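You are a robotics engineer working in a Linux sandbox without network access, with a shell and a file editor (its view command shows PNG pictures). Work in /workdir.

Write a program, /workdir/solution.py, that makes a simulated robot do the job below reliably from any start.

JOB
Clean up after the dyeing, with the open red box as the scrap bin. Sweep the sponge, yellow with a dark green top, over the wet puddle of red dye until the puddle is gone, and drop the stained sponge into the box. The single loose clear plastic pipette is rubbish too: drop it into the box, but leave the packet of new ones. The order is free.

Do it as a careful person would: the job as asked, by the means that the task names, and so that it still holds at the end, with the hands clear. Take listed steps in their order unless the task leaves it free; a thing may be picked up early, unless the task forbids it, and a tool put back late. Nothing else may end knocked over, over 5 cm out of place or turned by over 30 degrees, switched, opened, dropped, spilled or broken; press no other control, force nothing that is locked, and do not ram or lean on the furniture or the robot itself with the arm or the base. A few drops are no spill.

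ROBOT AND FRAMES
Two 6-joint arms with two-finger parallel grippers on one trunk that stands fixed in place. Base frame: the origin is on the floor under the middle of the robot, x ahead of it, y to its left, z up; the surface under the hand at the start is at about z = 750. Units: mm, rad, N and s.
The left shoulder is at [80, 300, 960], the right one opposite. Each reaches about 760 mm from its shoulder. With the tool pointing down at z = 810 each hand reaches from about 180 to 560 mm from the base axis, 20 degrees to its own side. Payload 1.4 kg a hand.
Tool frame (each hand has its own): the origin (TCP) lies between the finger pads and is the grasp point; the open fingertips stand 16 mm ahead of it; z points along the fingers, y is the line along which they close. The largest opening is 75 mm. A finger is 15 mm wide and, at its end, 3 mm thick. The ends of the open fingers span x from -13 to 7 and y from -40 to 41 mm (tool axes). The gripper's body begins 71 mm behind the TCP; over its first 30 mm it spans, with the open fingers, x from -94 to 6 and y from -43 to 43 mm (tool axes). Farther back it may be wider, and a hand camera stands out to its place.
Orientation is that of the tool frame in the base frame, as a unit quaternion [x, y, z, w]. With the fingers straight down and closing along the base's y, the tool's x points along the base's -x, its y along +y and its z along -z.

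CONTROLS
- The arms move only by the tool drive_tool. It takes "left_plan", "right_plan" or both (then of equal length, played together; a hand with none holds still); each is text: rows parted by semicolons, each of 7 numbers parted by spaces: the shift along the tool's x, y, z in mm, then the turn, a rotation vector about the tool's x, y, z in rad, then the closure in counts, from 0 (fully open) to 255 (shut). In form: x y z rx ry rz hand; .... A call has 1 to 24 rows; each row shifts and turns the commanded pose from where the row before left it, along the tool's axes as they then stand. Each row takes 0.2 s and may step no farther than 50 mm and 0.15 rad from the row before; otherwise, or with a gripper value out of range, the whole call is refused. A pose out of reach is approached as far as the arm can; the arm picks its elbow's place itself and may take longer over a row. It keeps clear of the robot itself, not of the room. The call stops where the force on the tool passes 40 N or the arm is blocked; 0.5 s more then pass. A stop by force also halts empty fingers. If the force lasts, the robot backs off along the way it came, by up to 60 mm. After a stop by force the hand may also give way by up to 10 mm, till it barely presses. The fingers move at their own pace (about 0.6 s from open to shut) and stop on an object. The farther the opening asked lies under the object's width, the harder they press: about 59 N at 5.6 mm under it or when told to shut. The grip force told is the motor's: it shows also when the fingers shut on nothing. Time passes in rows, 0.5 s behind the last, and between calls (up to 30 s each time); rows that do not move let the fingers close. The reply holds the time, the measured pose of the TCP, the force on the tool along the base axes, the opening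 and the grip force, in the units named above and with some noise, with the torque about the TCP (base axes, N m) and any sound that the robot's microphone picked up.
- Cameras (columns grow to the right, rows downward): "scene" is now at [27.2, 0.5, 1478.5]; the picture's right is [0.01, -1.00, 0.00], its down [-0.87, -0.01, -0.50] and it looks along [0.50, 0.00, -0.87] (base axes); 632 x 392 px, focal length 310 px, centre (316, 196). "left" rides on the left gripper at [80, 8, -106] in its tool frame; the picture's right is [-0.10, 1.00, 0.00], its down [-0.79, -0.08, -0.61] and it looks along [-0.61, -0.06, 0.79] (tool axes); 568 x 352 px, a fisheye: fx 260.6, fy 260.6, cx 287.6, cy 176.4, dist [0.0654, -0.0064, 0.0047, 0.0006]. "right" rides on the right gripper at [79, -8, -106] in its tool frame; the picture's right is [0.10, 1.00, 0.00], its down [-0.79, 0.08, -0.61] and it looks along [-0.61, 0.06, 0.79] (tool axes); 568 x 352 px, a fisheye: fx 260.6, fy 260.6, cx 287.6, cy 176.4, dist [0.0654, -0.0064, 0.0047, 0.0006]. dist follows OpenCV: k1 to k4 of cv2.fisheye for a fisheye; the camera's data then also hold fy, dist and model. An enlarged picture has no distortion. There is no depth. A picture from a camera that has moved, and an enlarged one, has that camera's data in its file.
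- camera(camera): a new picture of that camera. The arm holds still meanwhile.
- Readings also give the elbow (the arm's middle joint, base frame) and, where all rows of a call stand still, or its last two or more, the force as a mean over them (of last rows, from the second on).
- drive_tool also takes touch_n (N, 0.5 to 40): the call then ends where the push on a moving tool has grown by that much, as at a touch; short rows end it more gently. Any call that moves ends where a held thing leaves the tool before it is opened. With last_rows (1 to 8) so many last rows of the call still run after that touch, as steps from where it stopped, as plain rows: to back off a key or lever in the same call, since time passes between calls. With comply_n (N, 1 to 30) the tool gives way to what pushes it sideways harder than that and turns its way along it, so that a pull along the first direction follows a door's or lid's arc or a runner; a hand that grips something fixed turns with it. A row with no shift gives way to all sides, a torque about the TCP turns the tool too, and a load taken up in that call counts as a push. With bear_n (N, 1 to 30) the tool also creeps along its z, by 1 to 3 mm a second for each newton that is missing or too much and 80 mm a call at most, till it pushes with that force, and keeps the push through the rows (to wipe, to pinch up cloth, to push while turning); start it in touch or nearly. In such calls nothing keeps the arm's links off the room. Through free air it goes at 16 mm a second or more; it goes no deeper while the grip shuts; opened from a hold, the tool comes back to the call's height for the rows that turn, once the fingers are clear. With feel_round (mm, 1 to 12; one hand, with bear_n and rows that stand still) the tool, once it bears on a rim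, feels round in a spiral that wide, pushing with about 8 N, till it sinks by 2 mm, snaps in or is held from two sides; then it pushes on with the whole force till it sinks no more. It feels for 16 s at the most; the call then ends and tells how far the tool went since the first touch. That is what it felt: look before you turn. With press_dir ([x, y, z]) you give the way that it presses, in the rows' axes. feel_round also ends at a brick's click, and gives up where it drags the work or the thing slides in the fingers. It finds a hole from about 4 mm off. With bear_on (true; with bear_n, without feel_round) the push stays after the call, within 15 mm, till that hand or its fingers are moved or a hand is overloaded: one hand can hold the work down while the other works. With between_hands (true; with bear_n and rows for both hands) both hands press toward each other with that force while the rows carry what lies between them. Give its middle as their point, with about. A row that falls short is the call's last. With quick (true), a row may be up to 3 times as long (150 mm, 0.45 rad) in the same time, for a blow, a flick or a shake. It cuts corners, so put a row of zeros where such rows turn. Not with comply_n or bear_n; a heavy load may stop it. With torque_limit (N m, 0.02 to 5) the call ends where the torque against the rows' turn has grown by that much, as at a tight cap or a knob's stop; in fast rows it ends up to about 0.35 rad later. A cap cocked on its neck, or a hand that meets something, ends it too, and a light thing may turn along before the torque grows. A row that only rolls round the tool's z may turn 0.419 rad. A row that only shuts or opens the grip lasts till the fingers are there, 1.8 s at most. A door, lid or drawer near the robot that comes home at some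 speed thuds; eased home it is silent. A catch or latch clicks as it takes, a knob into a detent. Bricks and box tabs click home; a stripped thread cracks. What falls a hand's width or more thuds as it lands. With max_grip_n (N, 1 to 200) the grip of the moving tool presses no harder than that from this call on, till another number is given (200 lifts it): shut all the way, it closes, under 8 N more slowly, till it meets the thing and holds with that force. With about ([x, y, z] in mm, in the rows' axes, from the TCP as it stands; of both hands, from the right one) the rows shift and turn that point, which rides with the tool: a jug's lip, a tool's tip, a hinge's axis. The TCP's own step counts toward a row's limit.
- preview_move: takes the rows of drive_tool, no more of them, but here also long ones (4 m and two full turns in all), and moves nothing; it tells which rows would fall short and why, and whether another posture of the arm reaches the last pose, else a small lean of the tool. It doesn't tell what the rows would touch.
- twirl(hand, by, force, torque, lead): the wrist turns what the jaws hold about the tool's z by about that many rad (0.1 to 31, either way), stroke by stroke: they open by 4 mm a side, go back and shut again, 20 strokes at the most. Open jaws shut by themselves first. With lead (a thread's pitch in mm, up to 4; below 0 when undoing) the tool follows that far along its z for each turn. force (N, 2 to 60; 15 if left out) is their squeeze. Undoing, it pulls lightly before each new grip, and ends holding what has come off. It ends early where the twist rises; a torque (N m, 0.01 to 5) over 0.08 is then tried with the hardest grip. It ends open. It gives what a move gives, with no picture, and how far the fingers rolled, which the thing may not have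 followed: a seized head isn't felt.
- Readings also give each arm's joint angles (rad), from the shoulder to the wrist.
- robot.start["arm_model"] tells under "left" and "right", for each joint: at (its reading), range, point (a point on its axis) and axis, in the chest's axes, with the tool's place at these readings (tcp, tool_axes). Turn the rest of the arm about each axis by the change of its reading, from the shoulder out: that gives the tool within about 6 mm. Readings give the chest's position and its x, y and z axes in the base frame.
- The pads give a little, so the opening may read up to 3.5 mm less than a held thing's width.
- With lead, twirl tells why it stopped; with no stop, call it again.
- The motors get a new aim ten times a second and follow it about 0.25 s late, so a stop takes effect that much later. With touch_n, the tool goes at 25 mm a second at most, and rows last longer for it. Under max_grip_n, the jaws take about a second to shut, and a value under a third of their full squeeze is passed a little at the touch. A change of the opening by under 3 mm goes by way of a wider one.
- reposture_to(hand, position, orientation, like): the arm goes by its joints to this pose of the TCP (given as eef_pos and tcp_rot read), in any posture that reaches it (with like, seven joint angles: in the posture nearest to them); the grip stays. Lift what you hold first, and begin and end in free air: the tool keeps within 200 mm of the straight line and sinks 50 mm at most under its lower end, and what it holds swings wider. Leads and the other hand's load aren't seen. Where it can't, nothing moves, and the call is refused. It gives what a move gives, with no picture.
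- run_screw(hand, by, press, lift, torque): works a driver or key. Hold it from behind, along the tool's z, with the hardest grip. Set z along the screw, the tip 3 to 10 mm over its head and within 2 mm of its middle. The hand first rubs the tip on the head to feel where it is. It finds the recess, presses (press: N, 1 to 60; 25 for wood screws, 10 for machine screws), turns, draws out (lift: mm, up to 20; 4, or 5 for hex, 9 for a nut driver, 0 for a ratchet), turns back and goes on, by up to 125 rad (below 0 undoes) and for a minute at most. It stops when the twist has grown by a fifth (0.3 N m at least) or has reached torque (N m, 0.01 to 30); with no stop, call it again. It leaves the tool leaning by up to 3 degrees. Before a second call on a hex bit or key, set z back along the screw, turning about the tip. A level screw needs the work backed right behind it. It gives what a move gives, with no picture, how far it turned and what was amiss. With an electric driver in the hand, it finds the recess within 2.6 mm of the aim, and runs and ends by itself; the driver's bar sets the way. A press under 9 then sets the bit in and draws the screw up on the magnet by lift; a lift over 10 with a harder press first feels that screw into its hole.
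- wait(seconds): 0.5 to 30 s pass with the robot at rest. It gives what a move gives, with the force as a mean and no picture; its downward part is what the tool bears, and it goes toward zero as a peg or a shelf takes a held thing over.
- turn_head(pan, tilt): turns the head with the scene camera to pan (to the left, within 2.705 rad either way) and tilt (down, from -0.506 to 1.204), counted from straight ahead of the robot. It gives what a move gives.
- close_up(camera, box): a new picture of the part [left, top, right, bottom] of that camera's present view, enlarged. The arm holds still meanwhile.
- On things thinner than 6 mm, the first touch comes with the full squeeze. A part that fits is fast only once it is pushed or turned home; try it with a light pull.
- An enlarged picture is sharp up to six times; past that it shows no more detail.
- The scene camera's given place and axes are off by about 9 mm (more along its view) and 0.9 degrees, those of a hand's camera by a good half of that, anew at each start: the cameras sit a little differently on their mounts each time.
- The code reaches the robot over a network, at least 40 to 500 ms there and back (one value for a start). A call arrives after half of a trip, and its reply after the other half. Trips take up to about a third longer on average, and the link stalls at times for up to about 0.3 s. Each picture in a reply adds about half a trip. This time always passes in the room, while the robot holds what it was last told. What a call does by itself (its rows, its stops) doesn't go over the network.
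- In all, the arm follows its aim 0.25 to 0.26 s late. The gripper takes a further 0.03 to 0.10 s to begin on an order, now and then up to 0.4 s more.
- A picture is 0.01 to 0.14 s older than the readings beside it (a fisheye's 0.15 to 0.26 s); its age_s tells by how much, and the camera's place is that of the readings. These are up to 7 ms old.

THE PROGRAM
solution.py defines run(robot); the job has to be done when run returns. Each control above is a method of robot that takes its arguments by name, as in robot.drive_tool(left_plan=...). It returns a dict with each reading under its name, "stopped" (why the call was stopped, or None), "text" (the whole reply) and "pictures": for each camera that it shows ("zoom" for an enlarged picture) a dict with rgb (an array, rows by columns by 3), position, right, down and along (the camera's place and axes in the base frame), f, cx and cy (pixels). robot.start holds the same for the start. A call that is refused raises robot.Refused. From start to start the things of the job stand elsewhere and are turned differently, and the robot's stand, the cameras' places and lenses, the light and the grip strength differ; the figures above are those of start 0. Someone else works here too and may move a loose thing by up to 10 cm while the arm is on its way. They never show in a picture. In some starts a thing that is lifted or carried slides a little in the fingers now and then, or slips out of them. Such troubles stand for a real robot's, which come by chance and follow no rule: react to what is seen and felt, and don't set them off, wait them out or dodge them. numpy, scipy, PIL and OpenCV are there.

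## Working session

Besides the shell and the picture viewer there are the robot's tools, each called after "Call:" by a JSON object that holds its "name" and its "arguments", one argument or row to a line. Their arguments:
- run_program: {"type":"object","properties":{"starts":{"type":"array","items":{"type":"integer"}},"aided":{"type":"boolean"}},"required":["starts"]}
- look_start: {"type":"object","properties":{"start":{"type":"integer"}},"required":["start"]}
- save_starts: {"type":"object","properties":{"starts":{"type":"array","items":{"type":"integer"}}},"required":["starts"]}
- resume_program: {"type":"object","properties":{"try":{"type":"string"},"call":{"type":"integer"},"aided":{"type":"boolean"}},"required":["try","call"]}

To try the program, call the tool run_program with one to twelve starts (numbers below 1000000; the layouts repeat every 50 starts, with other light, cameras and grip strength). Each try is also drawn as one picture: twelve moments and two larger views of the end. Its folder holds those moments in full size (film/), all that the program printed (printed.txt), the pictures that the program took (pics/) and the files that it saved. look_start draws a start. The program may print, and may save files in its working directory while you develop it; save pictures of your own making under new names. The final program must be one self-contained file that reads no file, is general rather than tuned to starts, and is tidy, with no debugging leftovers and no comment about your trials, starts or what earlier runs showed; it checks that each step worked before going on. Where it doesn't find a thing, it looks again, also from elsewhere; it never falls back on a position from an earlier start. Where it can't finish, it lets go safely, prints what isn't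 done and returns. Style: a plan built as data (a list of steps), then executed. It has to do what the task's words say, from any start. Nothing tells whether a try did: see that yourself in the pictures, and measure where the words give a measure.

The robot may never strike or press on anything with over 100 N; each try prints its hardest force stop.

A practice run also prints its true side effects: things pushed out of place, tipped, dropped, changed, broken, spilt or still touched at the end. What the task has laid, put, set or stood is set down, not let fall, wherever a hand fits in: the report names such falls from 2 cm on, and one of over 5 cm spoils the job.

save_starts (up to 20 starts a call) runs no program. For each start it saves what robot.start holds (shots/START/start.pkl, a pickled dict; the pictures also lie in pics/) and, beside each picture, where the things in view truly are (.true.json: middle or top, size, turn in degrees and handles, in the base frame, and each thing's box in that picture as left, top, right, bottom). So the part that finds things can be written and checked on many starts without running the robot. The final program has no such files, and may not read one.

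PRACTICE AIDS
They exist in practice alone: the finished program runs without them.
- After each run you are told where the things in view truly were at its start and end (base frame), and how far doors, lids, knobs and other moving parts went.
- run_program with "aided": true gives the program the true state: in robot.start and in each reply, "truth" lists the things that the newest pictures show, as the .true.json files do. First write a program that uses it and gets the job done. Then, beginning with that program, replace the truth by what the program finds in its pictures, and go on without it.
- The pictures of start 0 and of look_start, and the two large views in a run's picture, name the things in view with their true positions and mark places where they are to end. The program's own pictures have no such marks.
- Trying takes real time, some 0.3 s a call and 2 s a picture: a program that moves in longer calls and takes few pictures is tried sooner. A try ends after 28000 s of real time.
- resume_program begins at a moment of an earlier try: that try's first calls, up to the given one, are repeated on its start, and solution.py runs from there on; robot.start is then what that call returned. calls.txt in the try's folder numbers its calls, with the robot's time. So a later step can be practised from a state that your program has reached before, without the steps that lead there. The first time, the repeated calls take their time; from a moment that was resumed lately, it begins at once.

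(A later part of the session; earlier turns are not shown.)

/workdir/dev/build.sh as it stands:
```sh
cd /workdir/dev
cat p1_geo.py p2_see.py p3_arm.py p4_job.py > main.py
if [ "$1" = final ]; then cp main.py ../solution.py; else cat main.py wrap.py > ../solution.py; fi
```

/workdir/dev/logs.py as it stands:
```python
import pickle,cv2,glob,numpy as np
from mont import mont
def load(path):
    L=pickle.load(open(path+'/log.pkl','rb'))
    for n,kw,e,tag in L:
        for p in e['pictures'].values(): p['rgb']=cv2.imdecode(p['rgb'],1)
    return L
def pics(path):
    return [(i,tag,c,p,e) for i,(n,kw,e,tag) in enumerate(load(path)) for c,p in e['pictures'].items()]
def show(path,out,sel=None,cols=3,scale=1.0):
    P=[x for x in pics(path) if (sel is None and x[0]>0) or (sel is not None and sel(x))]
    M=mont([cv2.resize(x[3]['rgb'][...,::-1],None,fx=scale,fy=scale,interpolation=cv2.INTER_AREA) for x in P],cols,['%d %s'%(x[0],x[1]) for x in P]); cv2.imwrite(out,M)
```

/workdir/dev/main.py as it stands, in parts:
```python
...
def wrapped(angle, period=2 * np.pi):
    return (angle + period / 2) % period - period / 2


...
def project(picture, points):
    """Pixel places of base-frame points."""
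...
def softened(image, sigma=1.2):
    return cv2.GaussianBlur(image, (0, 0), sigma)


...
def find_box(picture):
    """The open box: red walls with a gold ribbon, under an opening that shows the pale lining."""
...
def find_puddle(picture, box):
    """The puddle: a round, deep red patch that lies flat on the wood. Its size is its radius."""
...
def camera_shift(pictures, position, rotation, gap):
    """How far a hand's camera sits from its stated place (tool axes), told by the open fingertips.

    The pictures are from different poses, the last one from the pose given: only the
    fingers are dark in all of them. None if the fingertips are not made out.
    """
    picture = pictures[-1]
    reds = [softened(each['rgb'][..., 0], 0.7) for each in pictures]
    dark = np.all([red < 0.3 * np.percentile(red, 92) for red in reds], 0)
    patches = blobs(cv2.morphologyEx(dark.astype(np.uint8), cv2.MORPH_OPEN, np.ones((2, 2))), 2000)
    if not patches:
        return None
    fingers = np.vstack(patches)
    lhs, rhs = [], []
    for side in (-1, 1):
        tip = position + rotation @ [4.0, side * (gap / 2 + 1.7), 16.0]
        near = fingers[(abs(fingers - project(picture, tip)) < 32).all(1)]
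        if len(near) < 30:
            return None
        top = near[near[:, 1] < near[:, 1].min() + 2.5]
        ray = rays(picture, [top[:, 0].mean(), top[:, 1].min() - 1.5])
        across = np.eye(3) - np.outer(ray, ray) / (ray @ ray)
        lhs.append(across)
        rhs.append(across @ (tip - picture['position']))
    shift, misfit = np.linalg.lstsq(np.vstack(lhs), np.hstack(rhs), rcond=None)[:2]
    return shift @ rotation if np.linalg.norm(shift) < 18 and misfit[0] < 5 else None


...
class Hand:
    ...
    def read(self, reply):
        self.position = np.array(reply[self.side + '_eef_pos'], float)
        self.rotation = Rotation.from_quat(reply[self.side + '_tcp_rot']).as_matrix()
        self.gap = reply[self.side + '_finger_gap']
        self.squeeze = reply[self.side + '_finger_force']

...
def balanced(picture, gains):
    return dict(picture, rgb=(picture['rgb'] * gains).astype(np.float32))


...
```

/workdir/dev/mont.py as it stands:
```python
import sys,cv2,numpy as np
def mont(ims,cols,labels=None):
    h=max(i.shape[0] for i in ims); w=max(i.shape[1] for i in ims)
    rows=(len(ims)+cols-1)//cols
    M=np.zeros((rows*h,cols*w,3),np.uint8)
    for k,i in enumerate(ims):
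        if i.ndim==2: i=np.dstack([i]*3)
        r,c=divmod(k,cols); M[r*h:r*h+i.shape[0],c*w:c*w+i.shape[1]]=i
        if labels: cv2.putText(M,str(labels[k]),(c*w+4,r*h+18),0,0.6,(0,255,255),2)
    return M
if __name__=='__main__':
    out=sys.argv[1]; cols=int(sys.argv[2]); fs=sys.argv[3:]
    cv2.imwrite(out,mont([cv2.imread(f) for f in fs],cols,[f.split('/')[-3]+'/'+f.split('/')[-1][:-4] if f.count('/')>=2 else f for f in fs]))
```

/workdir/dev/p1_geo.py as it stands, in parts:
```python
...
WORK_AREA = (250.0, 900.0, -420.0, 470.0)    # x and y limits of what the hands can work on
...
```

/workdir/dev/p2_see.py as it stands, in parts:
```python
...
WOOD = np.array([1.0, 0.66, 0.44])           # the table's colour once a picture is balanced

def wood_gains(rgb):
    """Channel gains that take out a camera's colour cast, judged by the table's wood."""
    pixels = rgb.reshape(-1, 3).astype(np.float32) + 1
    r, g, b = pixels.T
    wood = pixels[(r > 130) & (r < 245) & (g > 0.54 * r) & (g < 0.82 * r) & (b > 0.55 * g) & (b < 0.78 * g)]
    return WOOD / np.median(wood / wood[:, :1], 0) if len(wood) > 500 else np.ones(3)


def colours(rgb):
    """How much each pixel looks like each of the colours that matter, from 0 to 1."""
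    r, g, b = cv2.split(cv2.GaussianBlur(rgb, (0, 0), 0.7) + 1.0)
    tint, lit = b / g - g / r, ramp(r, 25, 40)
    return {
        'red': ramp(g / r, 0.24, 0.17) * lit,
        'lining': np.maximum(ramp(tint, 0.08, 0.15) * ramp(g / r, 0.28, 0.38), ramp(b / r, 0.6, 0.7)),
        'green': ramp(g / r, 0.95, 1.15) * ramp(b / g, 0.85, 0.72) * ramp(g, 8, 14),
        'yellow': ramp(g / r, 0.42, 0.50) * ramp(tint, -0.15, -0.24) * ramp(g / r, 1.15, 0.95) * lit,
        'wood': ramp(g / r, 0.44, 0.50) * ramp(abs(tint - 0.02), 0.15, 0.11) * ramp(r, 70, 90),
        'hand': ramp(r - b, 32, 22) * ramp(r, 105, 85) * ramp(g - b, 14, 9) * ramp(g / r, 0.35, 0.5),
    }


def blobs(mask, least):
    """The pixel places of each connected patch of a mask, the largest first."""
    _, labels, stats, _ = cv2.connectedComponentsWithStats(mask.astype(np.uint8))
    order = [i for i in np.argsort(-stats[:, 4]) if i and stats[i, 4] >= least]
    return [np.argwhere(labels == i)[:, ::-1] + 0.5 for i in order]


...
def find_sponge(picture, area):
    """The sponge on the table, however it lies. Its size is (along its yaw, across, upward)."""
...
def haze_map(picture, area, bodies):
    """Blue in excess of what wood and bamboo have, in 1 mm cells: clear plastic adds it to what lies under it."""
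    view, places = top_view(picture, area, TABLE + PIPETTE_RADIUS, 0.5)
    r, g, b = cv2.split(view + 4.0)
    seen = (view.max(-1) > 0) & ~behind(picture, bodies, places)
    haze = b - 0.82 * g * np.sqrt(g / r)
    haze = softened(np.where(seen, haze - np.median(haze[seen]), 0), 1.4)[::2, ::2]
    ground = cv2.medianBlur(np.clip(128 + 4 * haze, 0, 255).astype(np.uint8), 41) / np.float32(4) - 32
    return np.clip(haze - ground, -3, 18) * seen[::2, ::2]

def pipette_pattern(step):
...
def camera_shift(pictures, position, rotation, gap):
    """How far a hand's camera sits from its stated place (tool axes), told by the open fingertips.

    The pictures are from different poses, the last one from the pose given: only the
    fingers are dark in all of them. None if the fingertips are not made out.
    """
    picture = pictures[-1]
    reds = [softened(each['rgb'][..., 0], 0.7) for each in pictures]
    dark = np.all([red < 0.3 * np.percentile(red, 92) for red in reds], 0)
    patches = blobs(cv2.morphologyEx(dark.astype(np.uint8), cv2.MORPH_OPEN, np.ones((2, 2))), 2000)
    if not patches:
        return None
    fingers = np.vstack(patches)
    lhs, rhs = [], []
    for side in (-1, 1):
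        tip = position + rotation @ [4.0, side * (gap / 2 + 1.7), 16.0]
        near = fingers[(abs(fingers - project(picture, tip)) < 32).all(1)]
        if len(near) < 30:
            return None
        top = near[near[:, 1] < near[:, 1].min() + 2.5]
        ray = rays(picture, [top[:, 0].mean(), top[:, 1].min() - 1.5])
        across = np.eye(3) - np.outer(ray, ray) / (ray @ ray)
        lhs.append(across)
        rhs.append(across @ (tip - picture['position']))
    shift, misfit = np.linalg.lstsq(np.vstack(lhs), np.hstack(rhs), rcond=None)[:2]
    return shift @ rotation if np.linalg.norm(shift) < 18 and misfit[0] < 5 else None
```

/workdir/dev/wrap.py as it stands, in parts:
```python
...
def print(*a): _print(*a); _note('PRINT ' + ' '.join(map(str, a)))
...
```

View /workdir/out/m.png

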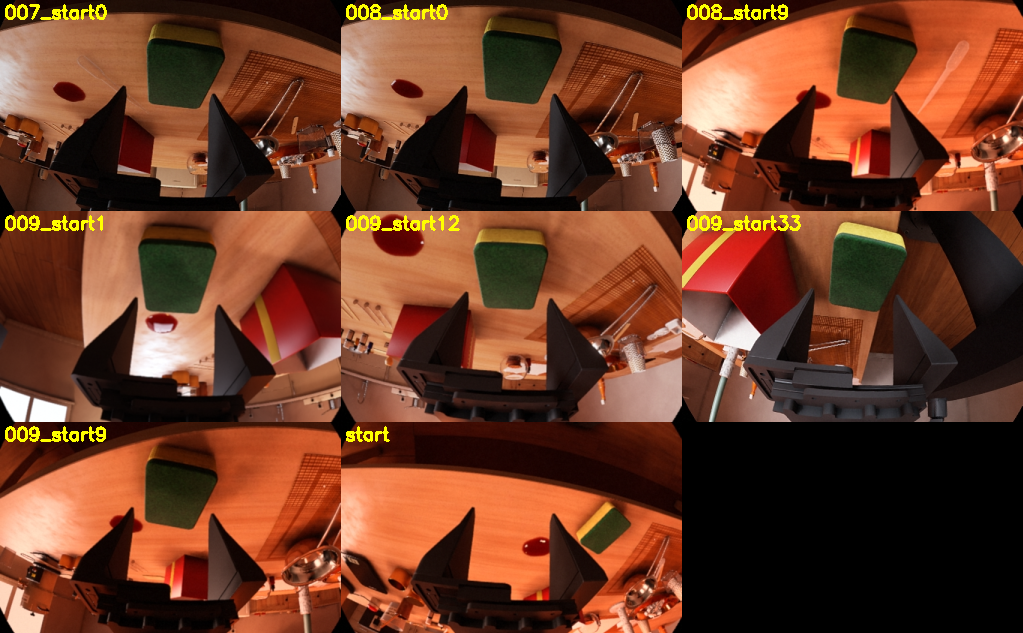

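```bash
cd /workdir/dev && cat > t1.py <<'E'
import pickle,json,glob
exec(open('p1_geo.py').read()+open('p2_see.py').read())
from logs import *
def wg(rgb):
    pixels = rgb.reshape(-1, 3).astype(np.float32) + 1
    r, g, b = pixels.T
    wood = pixels[(r > 110) & (r < 250) & (g > 0.36 * r) & (g < 0.85 * r) & (b > 0.42 * g) & (b < 0.85 * g)]
    wood = wood[wood[:,0]>=np.median(wood[:,0])]
    return WOOD / np.median(wood / wood[:, :1], 0) if len(wood) > 500 else np.ones(3)
for r in sorted(glob.glob('../runs/00[6-9]*')):
    try: P=pics(r)
    except Exception as e: continue
    G={x[2]:wg(x[3]['rgb']) for x in P[:3]}
    for x in P:
        if x[2]=='right' and x[1].endswith('pick_sponge'):
            im=x[3]['rgb'].astype(np.float32)
            print(r,x[0],G['right'].round(2),wg(x[3]['rgb']).round(2),'green',np.median(im[80:140,270:320].reshape(-1,3),0), 'finger',np.median(im[250:280,400:420].reshape(-1,3),0));break
R=[]
for s in range(36):
    d=pickle.load(open(f'../shots/{s}/start.pkl','rb'))
    print(s,*[(c,wood_gains(d['pictures'][c]['rgb']).round(2).tolist()[1:],wg(d['pictures'][c]['rgb']).round(2).tolist()[1:]) for c in ('scene','left','right')])
E
python3 t1.py
```

```text
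../runs/007_start0 234 [1.   1.01 1.04] [1.   1.03 1.04] green [25. 35. 17.] finger [8. 5. 4.]
../runs/008_start0 54 [1.   1.01 1.04] [1.   1.03 1.04] green [28. 40. 20.] finger [9. 5. 4.]
../runs/008_start9 156 [1.   1.31 1.6 ] [1.   1.48 1.95] green [35.5 35.  12. ] finger [42.5 16.   4.5]
../runs/009_start1 58 [1.   0.94 0.89] [1.   1.02 0.96] green [33. 47. 25.] finger [32. 25. 26.]
../runs/009_start12 83 [1.   0.99 0.99] [1.   1.06 1.12] green [41. 51. 26.] finger [38. 22. 18.]
../runs/009_start33 49 [1.   0.95 0.91] [1.   1.12 1.19] green [29. 46. 24.] finger [35. 25. 25.]
../runs/009_start9 89 [1.   1.31 1.6 ] [1.   1.36 1.69] green [30. 31. 10.] finger [36.5 12.   4. ]
0 ('scene', [1.06, 1.13], [1.05, 1.12]) ('left', [1.15, 1.24], [1.16, 1.25]) ('right', [1.05, 1.08], [1.01, 1.04])
1 ('scene', [1.04, 1.01], [1.01, 1.01]) ('left', [1.15, 1.2], [1.15, 1.18]) ('right', [0.98, 0.95], [0.94, 0.89])
2 ('scene', [1.01, 1.04], [0.98, 1.0]) ('left', [1.15, 1.22], [1.17, 1.26]) ('right', [1.03, 1.09], [1.0, 1.03])
3 ('scene', [1.04, 1.07], [1.05, 1.14]) ('left', [1.07, 1.15], [0.92, 0.75]) ('right', [1.1, 1.23], [1.08, 1.18])
4 ('scene', [1.02, 1.05], [0.96, 1.0]) ('left', [1.12, 1.25], [1.11, 1.27]) ('right', [0.93, 0.96], [0.9, 0.9])
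5 ('scene', [1.07, 1.04], [1.0, 0.98]) ('left', [1.11, 1.13], [1.09, 1.1]) ('right', [0.99, 0.96], [0.96, 0.93])
6 ('scene', [1.07, 1.12], [1.07, 1.13]) ('left', [1.1, 1.13], [1.21, 1.33]) ('right', [1.01, 1.02], [1.0, 1.0])
7 ('scene', [1.05, 1.06], [1.03, 1.05]) ('left', [1.13, 1.16], [1.14, 1.2]) ('right', [0.95, 0.93], [0.92, 0.88])
8 ('scene', [1.04, 1.04], [1.04, 1.06]) ('left', [1.18, 1.22], [1.21, 1.3]) ('right', [1.11, 1.14], [1.09, 1.11])
9 ('scene', [1.02, 1.05], [1.01, 1.06]) ('left', [1.14, 1.25], [1.12, 1.25]) ('right', [1.17, 1.07], [1.31, 1.6])
10 ('scene', [1.07, 1.09], [1.08, 1.17]) ('left', [1.13, 1.16], [1.19, 1.35]) ('right', [1.09, 1.15], [1.05, 1.08])
11 ('scene', [0.99, 1.02], [0.96, 0.98]) ('left', [1.13, 1.22], [1.1, 1.17]) ('right', [0.95, 0.98], [0.94, 0.97])
12 ('scene', [0.98, 0.94], [0.93, 0.9]) ('left', [1.14, 1.21], [1.14, 1.21]) ('right', [1.01, 1.03], [0.99, 0.99])
13 ('scene', [1.07, 1.1], [1.07, 1.13]) ('left', [1.15, 1.19], [1.16, 1.22]) ('right', [1.12, 1.19], [1.1, 1.17])
14 ('scene', [1.08, 1.12], [1.09, 1.14]) ('left', [1.11, 1.05], [1.24, 1.37]) ('right', [1.12, 1.17], [1.1, 1.15])
15 ('scene', [1.0, 0.98], [0.98, 0.95]) ('left', [1.17, 1.2], [1.2, 1.28]) ('right', [1.0, 1.0], [0.97, 0.95])
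16 ('scene', [1.03, 1.09], [1.03, 1.1]) ('left', [1.16, 1.27], [1.18, 1.31]) ('right', [1.07, 1.16], [1.04, 1.12])
17 ('scene', [1.07, 1.14], [1.06, 1.14]) ('left', [1.09, 1.08], [1.14, 1.2]) ('right', [1.05, 1.13], [1.03, 1.11])
18 ('scene', [0.99, 1.0], [0.96, 0.97]) ('left', [1.13, 1.2], [1.1, 1.16]) ('right', [1.0, 1.03], [0.96, 0.96])
19 ('scene', [0.99, 0.99], [0.97, 0.97]) ('left', [1.15, 1.26], [1.16, 1.29]) ('right', [1.03, 1.08], [0.99, 1.01])
20 ('scene', [1.06, 1.09], [1.04, 1.08]) ('left', [1.09, 1.11], [1.05, 1.11]) ('right', [1.04, 1.08], [1.02, 1.05])
21 ('scene', [1.05, 1.05], [1.06, 1.08]) ('left', [1.18, 1.23], [1.19, 1.29]) ('right', [1.13, 1.18], [1.11, 1.14])
22 ('scene', [1.05, 1.06], [1.03, 1.04]) ('left', [1.15, 1.23], [1.13, 1.19]) ('right', [1.0, 0.97], [0.98, 0.94])
23 ('scene', [1.01, 1.04], [1.0, 1.02]) ('left', [1.16, 1.23], [1.17, 1.27]) ('right', [1.03, 1.06], [1.01, 1.02])
24 ('scene', [1.05, 1.11], [1.04, 1.12]) ('left', [1.14, 1.19], [1.2, 1.36]) ('right', [1.01, 1.05], [0.99, 1.01])
25 ('scene', [1.06, 1.08], [1.07, 1.13]) ('left', [1.16, 1.24], [1.17, 1.31]) ('right', [1.06, 1.13], [1.03, 1.08])
26 ('scene', [1.03, 1.03], [1.04, 1.06]) ('left', [1.16, 1.26], [1.17, 1.28]) ('right', [1.01, 1.01], [0.99, 0.99])
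27 ('scene', [1.03, 1.06], [1.01, 1.04]) ('left', [1.14, 1.15], [1.2, 1.33]) ('right', [1.01, 1.04], [0.98, 1.0])
28 ('scene', [1.0, 1.06], [0.98, 1.05]) ('left', [1.13, 1.24], [1.11, 1.22]) ('right', [0.99, 1.04], [0.97, 1.03])
29 ('scene', [1.06, 1.07], [1.06, 1.1]) ('left', [1.17, 1.21], [1.2, 1.27]) ('right', [1.04, 1.03], [1.0, 0.97])
30 ('scene', [1.04, 1.07], [1.02, 1.09]) ('left', [1.15, 1.27], [1.17, 1.36]) ('right', [1.03, 1.07], [1.0, 1.03])
31 ('scene', [1.05, 1.03], [1.03, 1.02]) ('left', [1.17, 1.18], [1.17, 1.2]) ('right', [1.01, 1.0], [0.99, 0.96])
32 ('scene', [1.09, 1.15], [1.12, 1.22]) ('left', [1.11, 1.07], [1.21, 1.31]) ('right', [1.09, 1.11], [1.07, 1.09])
33 ('scene', [1.01, 0.98], [0.97, 0.94]) ('left', [1.14, 1.17], [1.13, 1.16]) ('right', [0.98, 0.96], [0.95, 0.91])
34 ('scene', [1.07, 1.06], [1.0, 1.01]) ('left', [1.13, 1.23], [1.12, 1.23]) ('right', [0.98, 1.0], [0.96, 0.96])
35 ('scene', [1.01, 1.01], [1.0, 1.02]) ('left', [1.12, 1.19], [1.1, 1.16]) ('right', [0.99, 1.01], [0.96, 0.95])
```

```bash
cd /workdir/dev && python3 - <<'E'
s=open('p2_see.py').read()
a=s.index("def wood_gains"); b=s.index("def colours")
s=s[:a]+'''def wood_gains(rgb):
    """Channel gains that take out a camera's colour cast, judged by the table's wood."""
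    pixels = rgb[(rgb[..., 0] > 110) & (rgb[..., 0] < 245)] + 1.0
    tones, wood = pixels / pixels[:, :1], WOOD
    for spread in (0.6, 0.4, 0.25, 0.2):
        alike = tones[(abs(np.log(tones / wood)) < spread * np.array([1, 1, 1.7])).all(1)]
        if len(alike) > 500:
            wood = np.median(alike, 0)
    return WOOD / wood


'''+s[b:]
s=s.replace("[::2, ::2]\n\ndef pipette_pattern","[::2, ::2]\n\n\ndef pipette_pattern")
open('p2_see.py','w').write(s)
E
cat ds.py t_pip.py
cat > t1.py <<'E'
import pickle,json,glob
exec(open('p1_geo.py').read()+open('p2_see.py').read())
from logs import *
R=[]
for s in range(36):
    d=pickle.load(open(f'../shots/{s}/start.pkl','rb'))
    R.append([wood_gains(d['pictures'][c]['rgb'])[1:] for c in ('scene','left','right')])
R=np.array(R).reshape(36,6); print(R.min(0).round(2),np.median(R,0).round(2),R.max(0).round(2),R[9].round(2),sep='\n')
for r in sorted(glob.glob('../runs/00[6-9]*')):
    try: P=pics(r)
    except Exception as e: continue
    G={x[2]:wood_gains(x[3]['rgb']) for x in P[:3]}
    for x in P:
        if x[2]=='right' and x[1].endswith('pick_sponge'):
            T={t['name']:t for t in x[4].get('truth',[])}
            sp=find_sponge(dict(x[3],rgb=(x[3]['rgb']*G['right']).astype(np.float32)),WORK_AREA)
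            print(r,x[0],sp and ((sp.place-T['sponge']['centre']).round(0),round(sp.score,2),sp.size))
E
python3 t1.py
```

```text
from logs import *
from main import *
import glob,pickle,re,types
D=[]
for path in sorted(glob.glob('../runs/*')):
    try: L=load(path)
    except Exception as e: continue
    G={c:wood_gains(p['rgb']) for c,p in L[0][2]['pictures'].items()}
    st={}; sh={}
    try:
        m=[l for l in open(path+'/trace.txt') if 'camera_shift' in l]
        for l in m:
            i=int(l.split()[0]); v=re.findall(r'-?\d+\.\d*',l.split('camera_shift')[1])
            if v: sh[L[i][1]['camera']]=np.array(v,float)
    except Exception as e: pass
    for i,(n,kw,e,tag) in enumerate(L):
        if 'left_eef_pos' in e: st=e
        for c,p in e['pictures'].items():
            cam=kw.get('camera',c)
            t=[x for x in e.get('truth',[]) if x['name']=='pipette']
            fo=[]
            if cam!='scene':
                h=types.SimpleNamespace(position=np.array(st[cam+'_eef_pos']),rotation=Rotation.from_quat(st[cam+'_tcp_rot']).as_matrix(),gap=st[cam+'_finger_gap'])
                fo=Hand.finger_outlines(h)
                if cam in sh: p['position']=p['position']+h.rotation@sh[cam]
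            D.append(dict(run=path[8:],i=i,tag=tag,cam=cam,c=c,p=p,g=G[cam],t=t[0] if t else None,fo=fo))
D=[d for d in D if (d['c']=='zoom' or (d['cam']!='scene' and d['i']>0)) and (d['run']<'007' or 'pipette' in d['tag'])]
seen=set(); E=[]
for d in D:
    k=(d['run'],d['cam'],round(d['p']['f']),tuple(np.round(np.array(d['p']['position'])/4)),round(d['p']['cx']/5),str(d['t'] and d['t']['centre']))
    if k not in seen: seen.add(k); E.append(d)
print(len(E))
pickle.dump(E,open('out/ds.pkl','wb'))
from logs import *
import main,sys
from main import *
import pickle,time
from multiprocessing import Pool
cv2.setNumThreads(1)
D=pickle.load(open('out/ds.pkl','rb'))
def f(a):
    k,main.EXPO=a
    d=D[k]; p=balanced(d['p'],d['g']); t=time.time()
    c=on_level(p,np.array(p['rgb'].shape[1::-1])/2,756)
    c=np.clip(c,[400,-200,0],[700,400,999])
    tp=np.array(d['t']['centre']) if d['t'] else None
    if d['cam']!='scene' and tp is not None and np.linalg.norm((tp-c)[:2])<200: c=tp
    b=find_box(p) if d['cam']=='scene' else None
    r=find_pipette(p,around(c,250 if d['cam']=='scene' else 170),0,d['fo']+([box_corners(b)] if b else []))
    return '%s %d %s f%d'%(d['run'],d['i'],d['cam'],p['f']),r,tp,d['t']
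if __name__=='__main__':
  for e in map(float,sys.argv[1:]):
    R=Pool(2).map(f,[(k,e) for k in range(len(D))])
    pos=[];neg=[]
    for n,r,tp,t in R:
        if not r: continue
        (pos if tp is not None and np.linalg.norm((r.place-tp)[:2])<32 and abs(wrapped(r.yaw-np.radians(t['yaw'])))<.3 else neg).append((round(float(r.score),2),n,str(r.place[:2].round()),round(float(np.degrees(r.yaw)))))
    print(e,'POS',len(pos),np.median([p[0] for p in pos])); [print('  ',*p) for p in sorted(pos)[:6]]
    print('NEG'); [print('  ',*p) for p in sorted(neg,key=lambda p:-p[0])[:5]]
[0.95 0.84 1.13 1.16 0.93 0.92]
[1.06 1.06 1.21 1.36 1.02 1.05]
[1.13 1.22 1.3  1.64 1.4  1.75]
[1.06 1.08 1.21 1.42 1.4  1.75]
../runs/007_start0 234 (array([-3., -3.,  0.]), 0.96, array([90., 60., 32.]))
../runs/007_start0 237 (array([-5., -2.,  0.]), 0.97, array([90., 60., 32.]))
../runs/008_start0 54 (array([-5., -3.,  0.]), 0.97, array([90., 60., 32.]))
../runs/008_start0 56 (array([-5., -0.,  0.]), 0.97, array([90., 60., 32.]))
../runs/008_start9 156 (array([3., 5., 0.]), 0.89, array([90., 60., 32.]))
../runs/008_start9 159 (array([2., 7., 0.]), 0.88, array([90., 60., 32.]))
../runs/009_start1 58 (array([5., 1., 0.]), 0.84, array([90., 60., 32.]))
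../runs/009_start1 61 (array([7., 0., 0.]), 0.83, array([90., 60., 32.]))
../runs/009_start12 83 (array([-5., -8.,  0.]), 0.9, array([90., 60., 32.]))
../runs/009_start33 49 (array([-4., -4.,  0.]), 0.96, array([90., 60., 32.]))
../runs/009_start33 51 (array([-6., -4.,  0.]), 0.97, array([90., 60., 32.]))
../runs/009_start9 89 (array([3., 7., 0.]), 0.85, array([90., 60., 32.]))
../runs/009_start9 97 (array([2., 5., 0.]), 0.86, array([90., 60., 32.]))
../runs/009_start9 109 (array([3., 6., 0.]), 0.84, array([90., 60., 32.]))
../runs/009_start9 119 (array([2., 6., 0.]), 0.88, array([90., 60., 32.]))
../runs/009_start9 127 (array([2., 5., 0.]), 0.87, array([90., 60., 32.]))
```

Call:
{"name": "save_starts", "arguments": {
  "starts": [50,51,52,53,54,55,56,57,58,59,60,61,62,63,64,65,66,67]
}}

```text
shots/50: start.pkl, pics/000_scene.true.json, pics/000_right.true.json, pics/000_left.true.json
shots/51: start.pkl, pics/000_scene.true.json, pics/000_right.true.json, pics/000_left.true.json
shots/52: start.pkl, pics/000_scene.true.json, pics/000_right.true.json, pics/000_left.true.json
shots/53: start.pkl, pics/000_scene.true.json, pics/000_right.true.json, pics/000_left.true.json
shots/54: start.pkl, pics/000_scene.true.json, pics/000_right.true.json, pics/000_left.true.json
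shots/55: start.pkl, pics/000_scene.true.json, pics/000_right.true.json, pics/000_left.true.json
shots/56: start.pkl, pics/000_scene.true.json, pics/000_right.true.json, pics/000_left.true.json
shots/57: start.pkl, pics/000_scene.true.json, pics/000_right.true.json, pics/000_left.true.json
shots/58: start.pkl, pics/000_scene.true.json, pics/000_right.true.json, pics/000_left.true.json
shots/59: start.pkl, pics/000_scene.true.json, pics/000_right.true.json, pics/000_left.true.json
shots/60: start.pkl, pics/000_scene.true.json, pics/000_right.true.json, pics/000_left.true.json
shots/61: start.pkl, pics/000_scene.true.json, pics/000_right.true.json, pics/000_left.true.json
shots/62: start.pkl, pics/000_scene.true.json, pics/000_right.true.json, pics/000_left.true.json
shots/63: start.pkl, pics/000_scene.true.json, pics/000_right.true.json, pics/000_left.true.json
shots/64: start.pkl, pics/000_scene.true.json, pics/000_right.true.json, pics/000_left.true.json
shots/65: start.pkl, pics/000_scene.true.json, pics/000_right.true.json, pics/000_left.true.json
shots/66: start.pkl, pics/000_scene.true.json, pics/000_right.true.json, pics/000_left.true.json
shots/67: start.pkl, pics/000_scene.true.json, pics/000_right.true.json, pics/000_left.true.json
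```

Call:
{"name": "save_starts", "arguments": {
  "starts": [68,69,70,71,72,73,74,75,76,77,78,79,80,81,82,83,84,85]
}}

```text
shots/68: start.pkl, pics/000_scene.true.json, pics/000_right.true.json, pics/000_left.true.json
shots/69: start.pkl, pics/000_scene.true.json, pics/000_right.true.json, pics/000_left.true.json
shots/70: start.pkl, pics/000_scene.true.json, pics/000_right.true.json, pics/000_left.true.json
shots/71: start.pkl, pics/000_scene.true.json, pics/000_right.true.json, pics/000_left.true.json
shots/72: start.pkl, pics/000_scene.true.json, pics/000_right.true.json, pics/000_left.true.json
shots/73: start.pkl, pics/000_scene.true.json, pics/000_right.true.json, pics/000_left.true.json
shots/74: start.pkl, pics/000_scene.true.json, pics/000_right.true.json, pics/000_left.true.json
shots/75: start.pkl, pics/000_scene.true.json, pics/000_right.true.json, pics/000_left.true.json
shots/76: start.pkl, pics/000_scene.true.json, pics/000_right.true.json, pics/000_left.true.json
shots/77: start.pkl, pics/000_scene.true.json, pics/000_right.true.json, pics/000_left.true.json
shots/78: start.pkl, pics/000_scene.true.json, pics/000_right.true.json, pics/000_left.true.json
shots/79: start.pkl, pics/000_scene.true.json, pics/000_right.true.json, pics/000_left.true.json
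shots/80: start.pkl, pics/000_scene.true.json, pics/000_right.true.json, pics/000_left.true.json
shots/81: start.pkl, pics/000_scene.true.json, pics/000_right.true.json, pics/000_left.true.json
shots/82: start.pkl, pics/000_scene.true.json, pics/000_right.true.json, pics/000_left.true.json
shots/83: start.pkl, pics/000_scene.true.json, pics/000_right.true.json, pics/000_left.true.json
shots/84: start.pkl, pics/000_scene.true.json, pics/000_right.true.json, pics/000_left.true.json
shots/85: start.pkl, pics/000_scene.true.json, pics/000_right.true.json, pics/000_left.true.json
```

```bash
cd /workdir/dev && sh build.sh && cat > t_see.py <<'E'
import pickle,json,time,sys
from main import *
from multiprocessing import Pool
cv2.setNumThreads(1)
STARTS=list(range(36))+list(range(50,86))
def f(a):
    s,cast=a
    d=pickle.load(open(f'../shots/{s}/start.pkl','rb')); raw=d['pictures']['scene']
    raw=dict(raw,rgb=np.clip(raw['rgb']*np.array(cast),0,255).astype(np.uint8))
    g=wood_gains(raw['rgb']); pic=balanced(raw,g)
    T={t['name']:t for t in json.load(open(f'../shots/{s}/pics/000_scene.true.json'))['things']}
    b=find_box(pic); sp=find_sponge(pic,WORK_AREA); p=b and find_puddle(pic,b)
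    G=[wood_gains(d['pictures'][c]['rgb'])[1:] for c in ('left','right')]
    if not (b and sp and p): print('MISS',s,cast,g.round(2),bool(b),bool(sp),bool(p)); return None
    r=[b.score,sp.score,*((b.place-T['gift box']['centre'])-(sp.place-T['sponge']['centre']))[:2],np.degrees(wrapped(b.yaw-np.radians(T['gift box']['yaw']),np.pi/2)),p.size,sp.size[2],*g[1:],*G[0],*G[1]]
    if max(abs(r[2]),abs(r[3]))>12 or abs(r[4])>6 or r[6]!=32: print('ODD',s,np.round(r,2))
    return r
if __name__=='__main__':
  np.set_printoptions(suppress=True,linewidth=200)
  for cast in eval(sys.argv[1]):
    S=np.array([r for r in Pool(2).map(f,[(s,cast) for s in STARTS]) if r])
    print(cast,len(S)); print(S.min(0).round(2),S.max(0).round(2),S.std(0).round(2),sep='\n')
E
time python3 t_see.py "[(1,1,1),(1.15,0.85,0.7),(0.8,0.95,1.1)]"
```

```text
ODD 22 [ 0.79  0.78  1.09  8.06 12.75 30.65 32.    1.1   1.09  1.2   1.33  1.    0.97]
ODD 72 [ 0.81  0.79  4.86  4.4  10.41 31.65 32.    1.03  1.04  1.27  1.52  1.03  1.1 ]
ODD 9 [ 0.77  0.76  2.34 14.21 23.34 30.22 32.    1.06  1.08  1.21  1.42  1.4   1.75]
ODD 14 [ 0.81  0.81  6.77 -0.62  7.12 31.51 32.    1.11  1.15  1.3   1.51  1.12  1.18]
ODD 34 [ 0.78  0.82 -1.14  2.73  6.97 30.92 32.    1.08  1.07  1.16  1.28  0.98  0.99]
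ODD 35 [ 0.85  0.76 -0.41  2.62  8.12 31.65 32.    1.02  1.    1.13  1.2   0.99  1.01]
ODD 59 [ 0.77  0.77 -9.9   3.06  9.28 30.39 32.    1.02  1.    1.15  1.26  1.    1.  ]
ODD 63 [ 0.79  0.81  1.47  1.93 -6.09 30.6  32.    1.09  1.13  1.21  1.41  1.06  1.13]
ODD 80 [ 0.81  0.82  3.38  3.46  9.16 30.6  32.    1.09  1.12  1.19  1.27  1.04  1.05]
ODD 84 [ 0.77  0.75  2.11  4.2   6.5  31.65 32.    1.02  1.04  1.17  1.28  0.99  0.98]
ODD 85 [ 0.85  0.82 -2.24  4.49  9.06 31.79 32.    1.1   1.1   1.17  1.23  1.04  1.07]
(1, 1, 1) 72
[ 0.69  0.7  -9.9  -5.57 -6.09 29.25 32.    0.95  0.84  1.12  1.16  0.93  0.89]
[ 0.93  0.91  9.25 14.21 23.34 34.61 32.    1.13  1.22  1.31  1.64  1.4   1.75]
[0.04 0.04 4.28 3.14 4.91 1.18 0.   0.04 0.07 0.05 0.11 0.07 0.12]
ODD 22 [ 0.79  0.79  0.53  8.27 12.75 30.65 32.    1.52  1.86  1.2   1.33  1.    0.97]
ODD 53 [ 0.77  0.8   3.3   0.95 -6.66 29.74 32.    1.47  1.75  1.23  1.4   1.06  1.12]
ODD 72 [ 0.75  0.78  3.99  5.32  9.   31.91 32.    1.37  1.56  1.27  1.52  1.03  1.1 ]
ODD 9 [ 0.75  0.77  3.05 14.75 23.34 30.22 32.    1.46  1.81  1.21  1.42  1.4   1.75]
ODD 14 [ 0.83  0.82  6.3  -0.23  7.12 31.56 32.    1.51  1.9   1.3   1.51  1.12  1.18]
MISS 34 (1.15, 0.85, 0.7) [1.   1.49 1.81] True True False
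ODD 35 [ 0.85  0.77 -0.81  2.6   8.12 31.65 32.    1.4   1.66  1.13  1.2   0.99  1.01]
ODD 59 [  0.78   0.78 -10.69   3.51   9.75  30.39  32.     1.4    1.64   1.15   1.26   1.     1.  ]
ODD 66 [ 0.73  0.84  7.2   4.38 -6.09 31.12 32.    1.55  1.94  1.13  1.25  1.    1.04]
ODD 80 [ 0.81  0.83  3.73  3.58  9.16 30.6  32.    1.51  1.89  1.19  1.27  1.04  1.05]
ODD 84 [ 0.76  0.76  1.91  4.32  6.5  31.65 32.    1.42  1.74  1.17  1.28  0.99  0.98]
ODD 85 [ 0.85  0.84 -2.66  3.01  7.19 32.04 32.    1.56  1.93  1.17  1.23  1.04  1.07]
(1.15, 0.85, 0.7) 71
[  0.64   0.71 -10.69  -4.71  -6.66  29.25  32.     1.31   1.43   1.12   1.16   0.93   0.89]
[ 0.91  0.91  9.52 14.75 23.34 34.62 32.    1.63  2.12  1.31  1.64  1.4   1.75]
[0.05 0.04 4.39 3.14 4.88 1.21 0.   0.07 0.13 0.05 0.11 0.07 0.12]
ODD 22 [ 0.77  0.75  0.4   8.63 12.75 30.83 32.    0.89  0.78  1.2   1.33  1.    0.97]
ODD 72 [ 0.78  0.75  3.27  4.93  9.   31.91 32.    0.81  0.65  1.27  1.52  1.03  1.1 ]
ODD 9 [ 0.78  0.71  3.48 14.29 23.34 30.37 32.    0.85  0.75  1.21  1.42  1.4   1.75]
ODD 11 [ 0.81  0.76 -5.3   5.03 -6.44 30.2  32.    0.82  0.72  1.16  1.3   0.94  0.98]
ODD 14 [ 0.74  0.8   7.81 -1.04  7.12 31.65 32.    0.92  0.84  1.3   1.51  1.12  1.18]
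ODD 34 [ 0.79  0.77 -1.42  2.14  6.5  30.92 32.    0.86  0.74  1.16  1.28  0.98  0.99]
ODD 35 [ 0.84  0.73  0.44  1.85  8.12 31.65 32.    0.83  0.72  1.13  1.2   0.99  1.01]
ODD 59 [ 0.73  0.74 -9.47  3.33  9.28 30.39 32.    0.83  0.71  1.15  1.26  1.    1.  ]
ODD 80 [ 0.78  0.8   4.95  3.25  9.16 30.6  32.    0.89  0.8   1.19  1.27  1.04  1.05]
ODD 85 [ 0.85  0.8  -2.39  4.21  9.06 32.31 32.    0.89  0.78  1.17  1.23  1.04  1.07]
(0.8, 0.95, 1.1) 72
[ 0.73  0.68 -9.47 -5.99 -6.44 29.47 32.    0.76  0.59  1.12  1.16  0.93  0.89]
[ 0.91  0.9  10.9  14.29 23.34 34.61 32.    0.96  0.89  1.31  1.64  1.4   1.75]
[0.04 0.04 4.42 3.2  4.78 1.13 0.   0.04 0.06 0.05 0.11 0.07 0.12]
real	1m26.182s
user	2m22.338s
sys	0m17.783s
```

```bash
cd /workdir/dev && sed -i 's/k,main.EXPO=a/k,_=a/' t_pip.py && python3 ds.py && time python3 t_pip.py 1
```

```text
160
1.0 POS 68 0.88
   0.75 009_start12 16 left f260 [594. 160.] 32
   0.79 007_start0 116 scene f929 [408. -72.] 28
   0.8 009_start33 14 left f260 [496. 208.] 39
   0.81 009_start9 17 left f260 [600. 210.] 32
   0.81 009_start9 21 left f260 [598. 207.] 32
   0.82 004_start0 13 left f260 [495. 249.] 35
NEG
   0.6 008_start9 124 right f260 [498. 134.] 187
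   0.58 004_start0 28 left f260 [592. 315.] 210
   0.57 007_start0 50 left f260 [571. 476.] 93
   0.57 007_start0 119 scene f2898 [809. 267.] 11
   0.56 008_start0 44 scene f857 [274.  68.] 268
real	1m35.071s
user	2m59.406s
sys	0m7.340s
```

```bash
cd /workdir/dev && cat > t1.py <<'E'
from main import *
from logs import *
P=[x for x in pics('../runs/009_start1') if x[2]=='left' and x[0]<14]
ims=[]
for x in P[:4]:
    red=softened(x[3]['rgb'][...,0].astype(np.float32),0.7); dark=red<0.3*np.percentile(red,92)
    print(x[0],x[1],np.percentile(red,92))
    im=x[3]['rgb'][...,::-1].copy(); im2=im.copy(); im2[dark]=(0,255,0)
    ims+= [im[90:250,130:430],im2[90:250,130:430]]
cv2.imwrite('../out/m.png',mont(ims,4))
E
python3 t1.py; grep camera_shift ../runs/009_start*/trace.txt
```

```text
0  204.2975
4 get_ready 212.71869
6 get_ready 188.24501
8 get_ready 199.91629
../runs/009_start1/trace.txt:4 t4 camera_shift None
../runs/009_start1/trace.txt:6 t6 camera_shift None
../runs/009_start1/trace.txt:8 t9 camera_shift None
../runs/009_start1/trace.txt:11 t13 camera_shift [-0.4 -6.9  2.8]
../runs/009_start12/trace.txt:4 t4 camera_shift [-6.9  0.6  7.8]
../runs/009_start12/trace.txt:6 t7 camera_shift [-6.7  5.   1.1]
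../runs/009_start33/trace.txt:4 t4 camera_shift [-6.9  7.1  4.2]
../runs/009_start33/trace.txt:6 t7 camera_shift [-10.2  -0.9  -1.9]
../runs/009_start9/trace.txt:4 t4 camera_shift [ 0.9 -1.1 -5.2]
../runs/009_start9/trace.txt:6 t8 camera_shift [ 0.  -0.3 -2.8]
```

View /workdir/out/m.png

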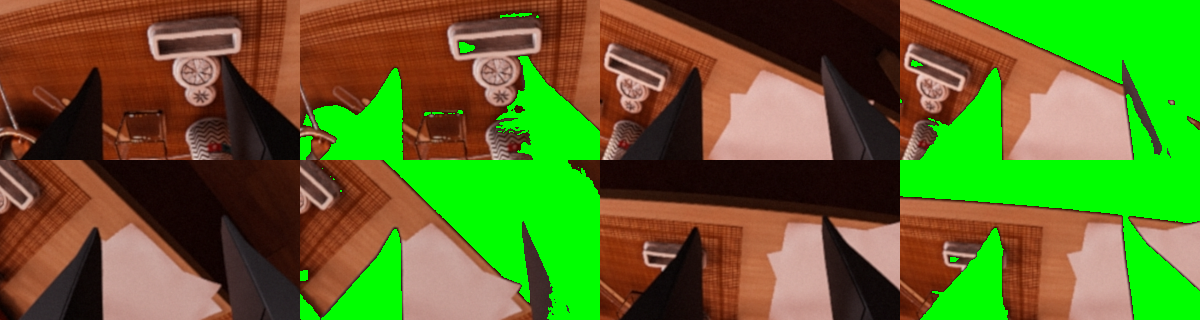

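```bash
cd /workdir/dev && python3 - <<'E'
s=open('p2_see.py').read()
old=s[s.index("    reds = [softened(each['rgb'][..., 0], 0.7)"):s.index("    patches = blobs(cv2.morphologyEx(dark")]
new='''    dark = True
    for each in pictures:
        r, _, b = cv2.split(softened(each['rgb'], 0.7))
        dark &= r < np.where(b > 0.8 * r, 0.45, 0.3) * np.percentile(r, 92)
'''
s=s.replace(old,new)
open('p2_see.py','w').write(s)
E
sh build.sh; cat > t1.py <<'E'
from main import *
from logs import *
import glob,re,pickle
for path in sorted(glob.glob('../runs/00[89]*')):
    L=load(path)
    for side in ('left','right'):
        g=wood_gains(L[0][2]['pictures'][side]['rgb']); P=[balanced(L[0][2]['pictures'][side],g)]; out=[]
        for n,kw,e,tag in L[1:14]:
            if 'left_eef_pos' in e: st=e
            if side in e['pictures'] and n=='camera' and tag=='get_ready':
                P.append(balanced(e['pictures'][side],g))
                c=camera_shift(P,np.array(st[side+'_eef_pos']),Rotation.from_quat(st[side+'_tcp_rot']).as_matrix(),st[side+'_finger_gap'])
                out.append(None if c is None else c.round(1).tolist())
        print(path[8:],side,out)
    print('   ',[l.split('shift')[1].strip() for l in open(path+'/trace.txt') if 'camera_shift' in l])
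n=0;C=[]
for s in list(range(36))+list(range(50,86)):
    d=pickle.load(open(f'../shots/{s}/start.pkl','rb'))
    for side in ('left','right'):
        p=d['pictures'][side]
        c=camera_shift([balanced(p,wood_gains(p['rgb']))],np.array(d[side+'_eef_pos']),Rotation.from_quat(d[side+'_tcp_rot']).as_matrix(),75.2)
        if c is None: n+=1; print('no',s,side,end='; ')
        else: C.append(c)
print(n,np.mean(C,0),np.std(C,0))
E
python3 t1.py
```

```text
008_start0 left [[-6.9, 4.1, 2.7]]
008_start0 right [[-4.7, 4.0, 10.7]]
    ['[-5.9  4.2  3.7]', '[-3.5  4.5 12.6]']
008_start9 left [[1.2, -1.0, -5.2]]
008_start9 right [[0.2, -0.2, -3.3], [0.2, -1.0, -3.3], [0.6, -0.1, -3.1]]
    ['[ 3.  -0.2 -4.9]', 'None', 'None', 'None']
009_start1 left [None, None, None]
009_start1 right [[-0.4, -6.9, 2.8]]
    ['None', 'None', 'None', '[-0.4 -6.9  2.8]']
009_start12 left [[-6.9, 0.6, 7.8]]
009_start12 right [[-6.7, 5.0, 1.1]]
    ['[-6.9  0.6  7.8]', '[-6.7  5.   1.1]']
009_start33 left [[-6.9, 7.1, 4.2]]
009_start33 right [[-10.2, -0.9, -1.9]]
    ['[-6.9  7.1  4.2]', '[-10.2  -0.9  -1.9]']
009_start9 left [[0.9, -1.1, -5.2]]
009_start9 right [[0.0, -0.3, -2.8]]
    ['[ 0.9 -1.1 -5.2]', '[ 0.  -0.3 -2.8]']
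no 1 left; no 1 right; no 3 right; no 7 left; no 10 left; no 25 left; no 27 left; no 51 right; no 53 right; no 57 left; no 75 left; no 78 left; 12 [-1.60428396 -0.72982624  1.28530932] [4.46853776 3.44647572 4.68349277]
```

```bash
cd /workdir/dev && cat > t1.py <<'E'
from main import *
from logs import *
P=[x for x in pics('../runs/009_start1') if x[2]=='left' and x[0]<14]
g=wood_gains(P[0][3]['rgb']); ims=[]; D=True
for x in P[:4]:
    p=balanced(x[3],g); r,_,b=cv2.split(softened(p['rgb'],0.7)); dark=r<np.where(b>0.8*r,0.45,0.3)*np.percentile(r,92); D=D&dark
    im=np.clip(p['rgb'][...,::-1]*1.5,0,255).astype(np.uint8); im2=im.copy(); im2[D]=(0,255,0)
    e=x[4]
    ims+= [cv2.resize(i[125:205,320:400],None,fx=3,fy=3,interpolation=0) for i in (im,im2)]
    print(p['rgb'][165,356].round(), p['rgb'][150,354].round())
cv2.imwrite('../out/m.png',mont(ims,4))
d=P[0][4]
for side in (-1,1): print(project(P[0][3],np.array(d['left_eef_pos'])+Rotation.from_quat(d['left_tcp_rot']).as_matrix()@[4,side*39.3,16]))
E
python3 t1.py
```

```text
[55. 49. 50.] [35. 25. 24.]
[79. 69. 73.] [51. 48. 50.]
[65. 54. 55.] [49. 46. 46.]
[46. 32. 31.] [27. 18. 14.]
[213.43361314 155.63636843]
[361.36346753 143.53416463]
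```

View /workdir/out/m.png

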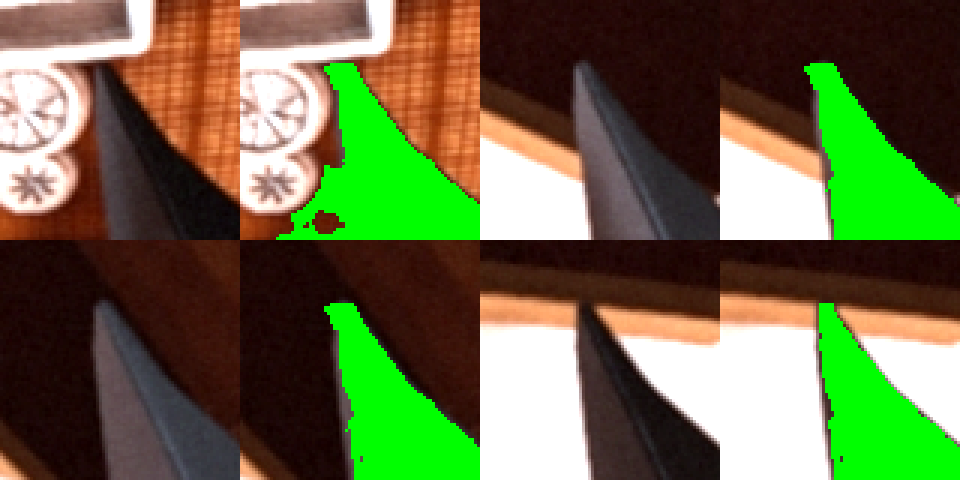

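```bash
cd /workdir/dev && cat > t1.py <<'E'
import main,inspect
from main import *
from logs import *
import glob,re,pickle
exec(inspect.getsource(camera_shift).replace("return shift @ rotation if np.linalg.norm(shift) < 18 and misfit[0] < 5 else None","return np.r_[shift @ rotation,np.linalg.norm(shift),misfit[0]]"))
for path in ['../runs/009_start1']:
    L=load(path)
    for side in ('left','right'):
        g=wood_gains(L[0][2]['pictures'][side]['rgb']); P=[balanced(L[0][2]['pictures'][side],g)]; out=[]
        for n,kw,e,tag in L[1:14]:
            if 'left_eef_pos' in e: st=e
            if side in e['pictures'] and n=='camera' and tag=='get_ready':
                P.append(balanced(e['pictures'][side],g))
                c=camera_shift(P,np.array(st[side+'_eef_pos']),Rotation.from_quat(st[side+'_tcp_rot']).as_matrix(),st[side+'_finger_gap'])
                out.append(None if c is None else c.round(1).tolist())
        print(path[8:],side,out,P[0]['f'])
n=0;C=[]
for s in list(range(36))+list(range(50,86)):
    d=pickle.load(open(f'../shots/{s}/start.pkl','rb'))
    for side in ('left','right'):
        p=d['pictures'][side]
        c=camera_shift([balanced(p,wood_gains(p['rgb']))],np.array(d[side+'_eef_pos']),Rotation.from_quat(d[side+'_tcp_rot']).as_matrix(),75.2)
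        if c is None or c[3]>15 or c[4]>3: print(s,side,c if c is None else c.round(1),round(p['f']))
E
python3 t1.py; grep -n "find_pipette" ../runs/009_start1/trace.txt | head; grep truth ../runs/009_start1/trace.txt; python3 -c "
import json;print([(t['name'],t['centre']) for t in json.load(open('/workdir/shots/1/pics/000_scene.true.json'))['things'] if t['name'] in('pipette','gift box','sponge')])"
```

```text
009_start1 left [[12.8, -0.7, -16.7, 21.1, 0.4], [12.8, -0.6, -16.7, 21.0, 1.1], [12.0, -1.3, -14.7, 19.0, 1.2]] 260.6
009_start1 right [[-0.4, -6.9, 2.8, 7.5, 0.1]] 260.6
1 left [ 12.6  -0.8 -17.3  21.5   0.5] 261
1 right [-12.9  -9.3  16.   22.5  28.6] 261
3 right [-19.1  -3.1  30.5  36.1   6.6] 261
6 left [-7.6 -3.6 12.7 15.2  0.9] 261
7 left [-18.2  -1.5  16.2  24.4  18.9] 261
10 left [ 13.2   4.8 -16.   21.3  45.5] 261
25 left [-11.9  -8.4  12.1  18.9   0.1] 261
27 left [-9.1 -8.8 13.3 18.3  1.4] 261
51 right [-16.8  -7.5  16.7  24.8  31.2] 261
53 right [-20.6  -4.6  25.1  32.8  45.6] 261
57 left [-15.8   1.2  12.8  20.4  52.2] 261
58 right [-15.9   0.5   5.5  16.8   0. ] 261
63 right [-8.8  0.7 12.4 15.2  0. ] 261
75 left [-15.   -6.7  20.5  26.3   0.6] 261
78 left [-11.7  -7.7  19.   23.6   4.7] 261
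84 left [-5.5 -7.2  7.5 11.8  3.2] 261
8:14 t13 find_pipette [530.8 156.5 756.3] yaw 34 s 0.859 
9:15 t13 find_pipette [530.8 156.5 756.3] yaw 33 s 0.911 
13:22 t26 find_pipette [554.7 166.3 756.3] yaw 35 s 0.845 
15:26 t31 find_pipette [552.1 165.2 756.3] yaw 35 s 0.900 
21:49 t65 find_pipette None
22:50 t65 find_pipette None
23:51 t65 find_pipette None
42 t54    truth pipette [649.0, -108.0, 894.0] gift box [641.0, -118.0, 798.0]
120 t220    truth sponge [642.0, -122.0, 846.0] gift box [641.0, -118.0, 798.0]
[('sponge', [453.0, -155.0, 766.0]), ('gift box', [641.0, -118.0, 798.0]), ('pipette', [544.0, 162.0, 758.0])]
```

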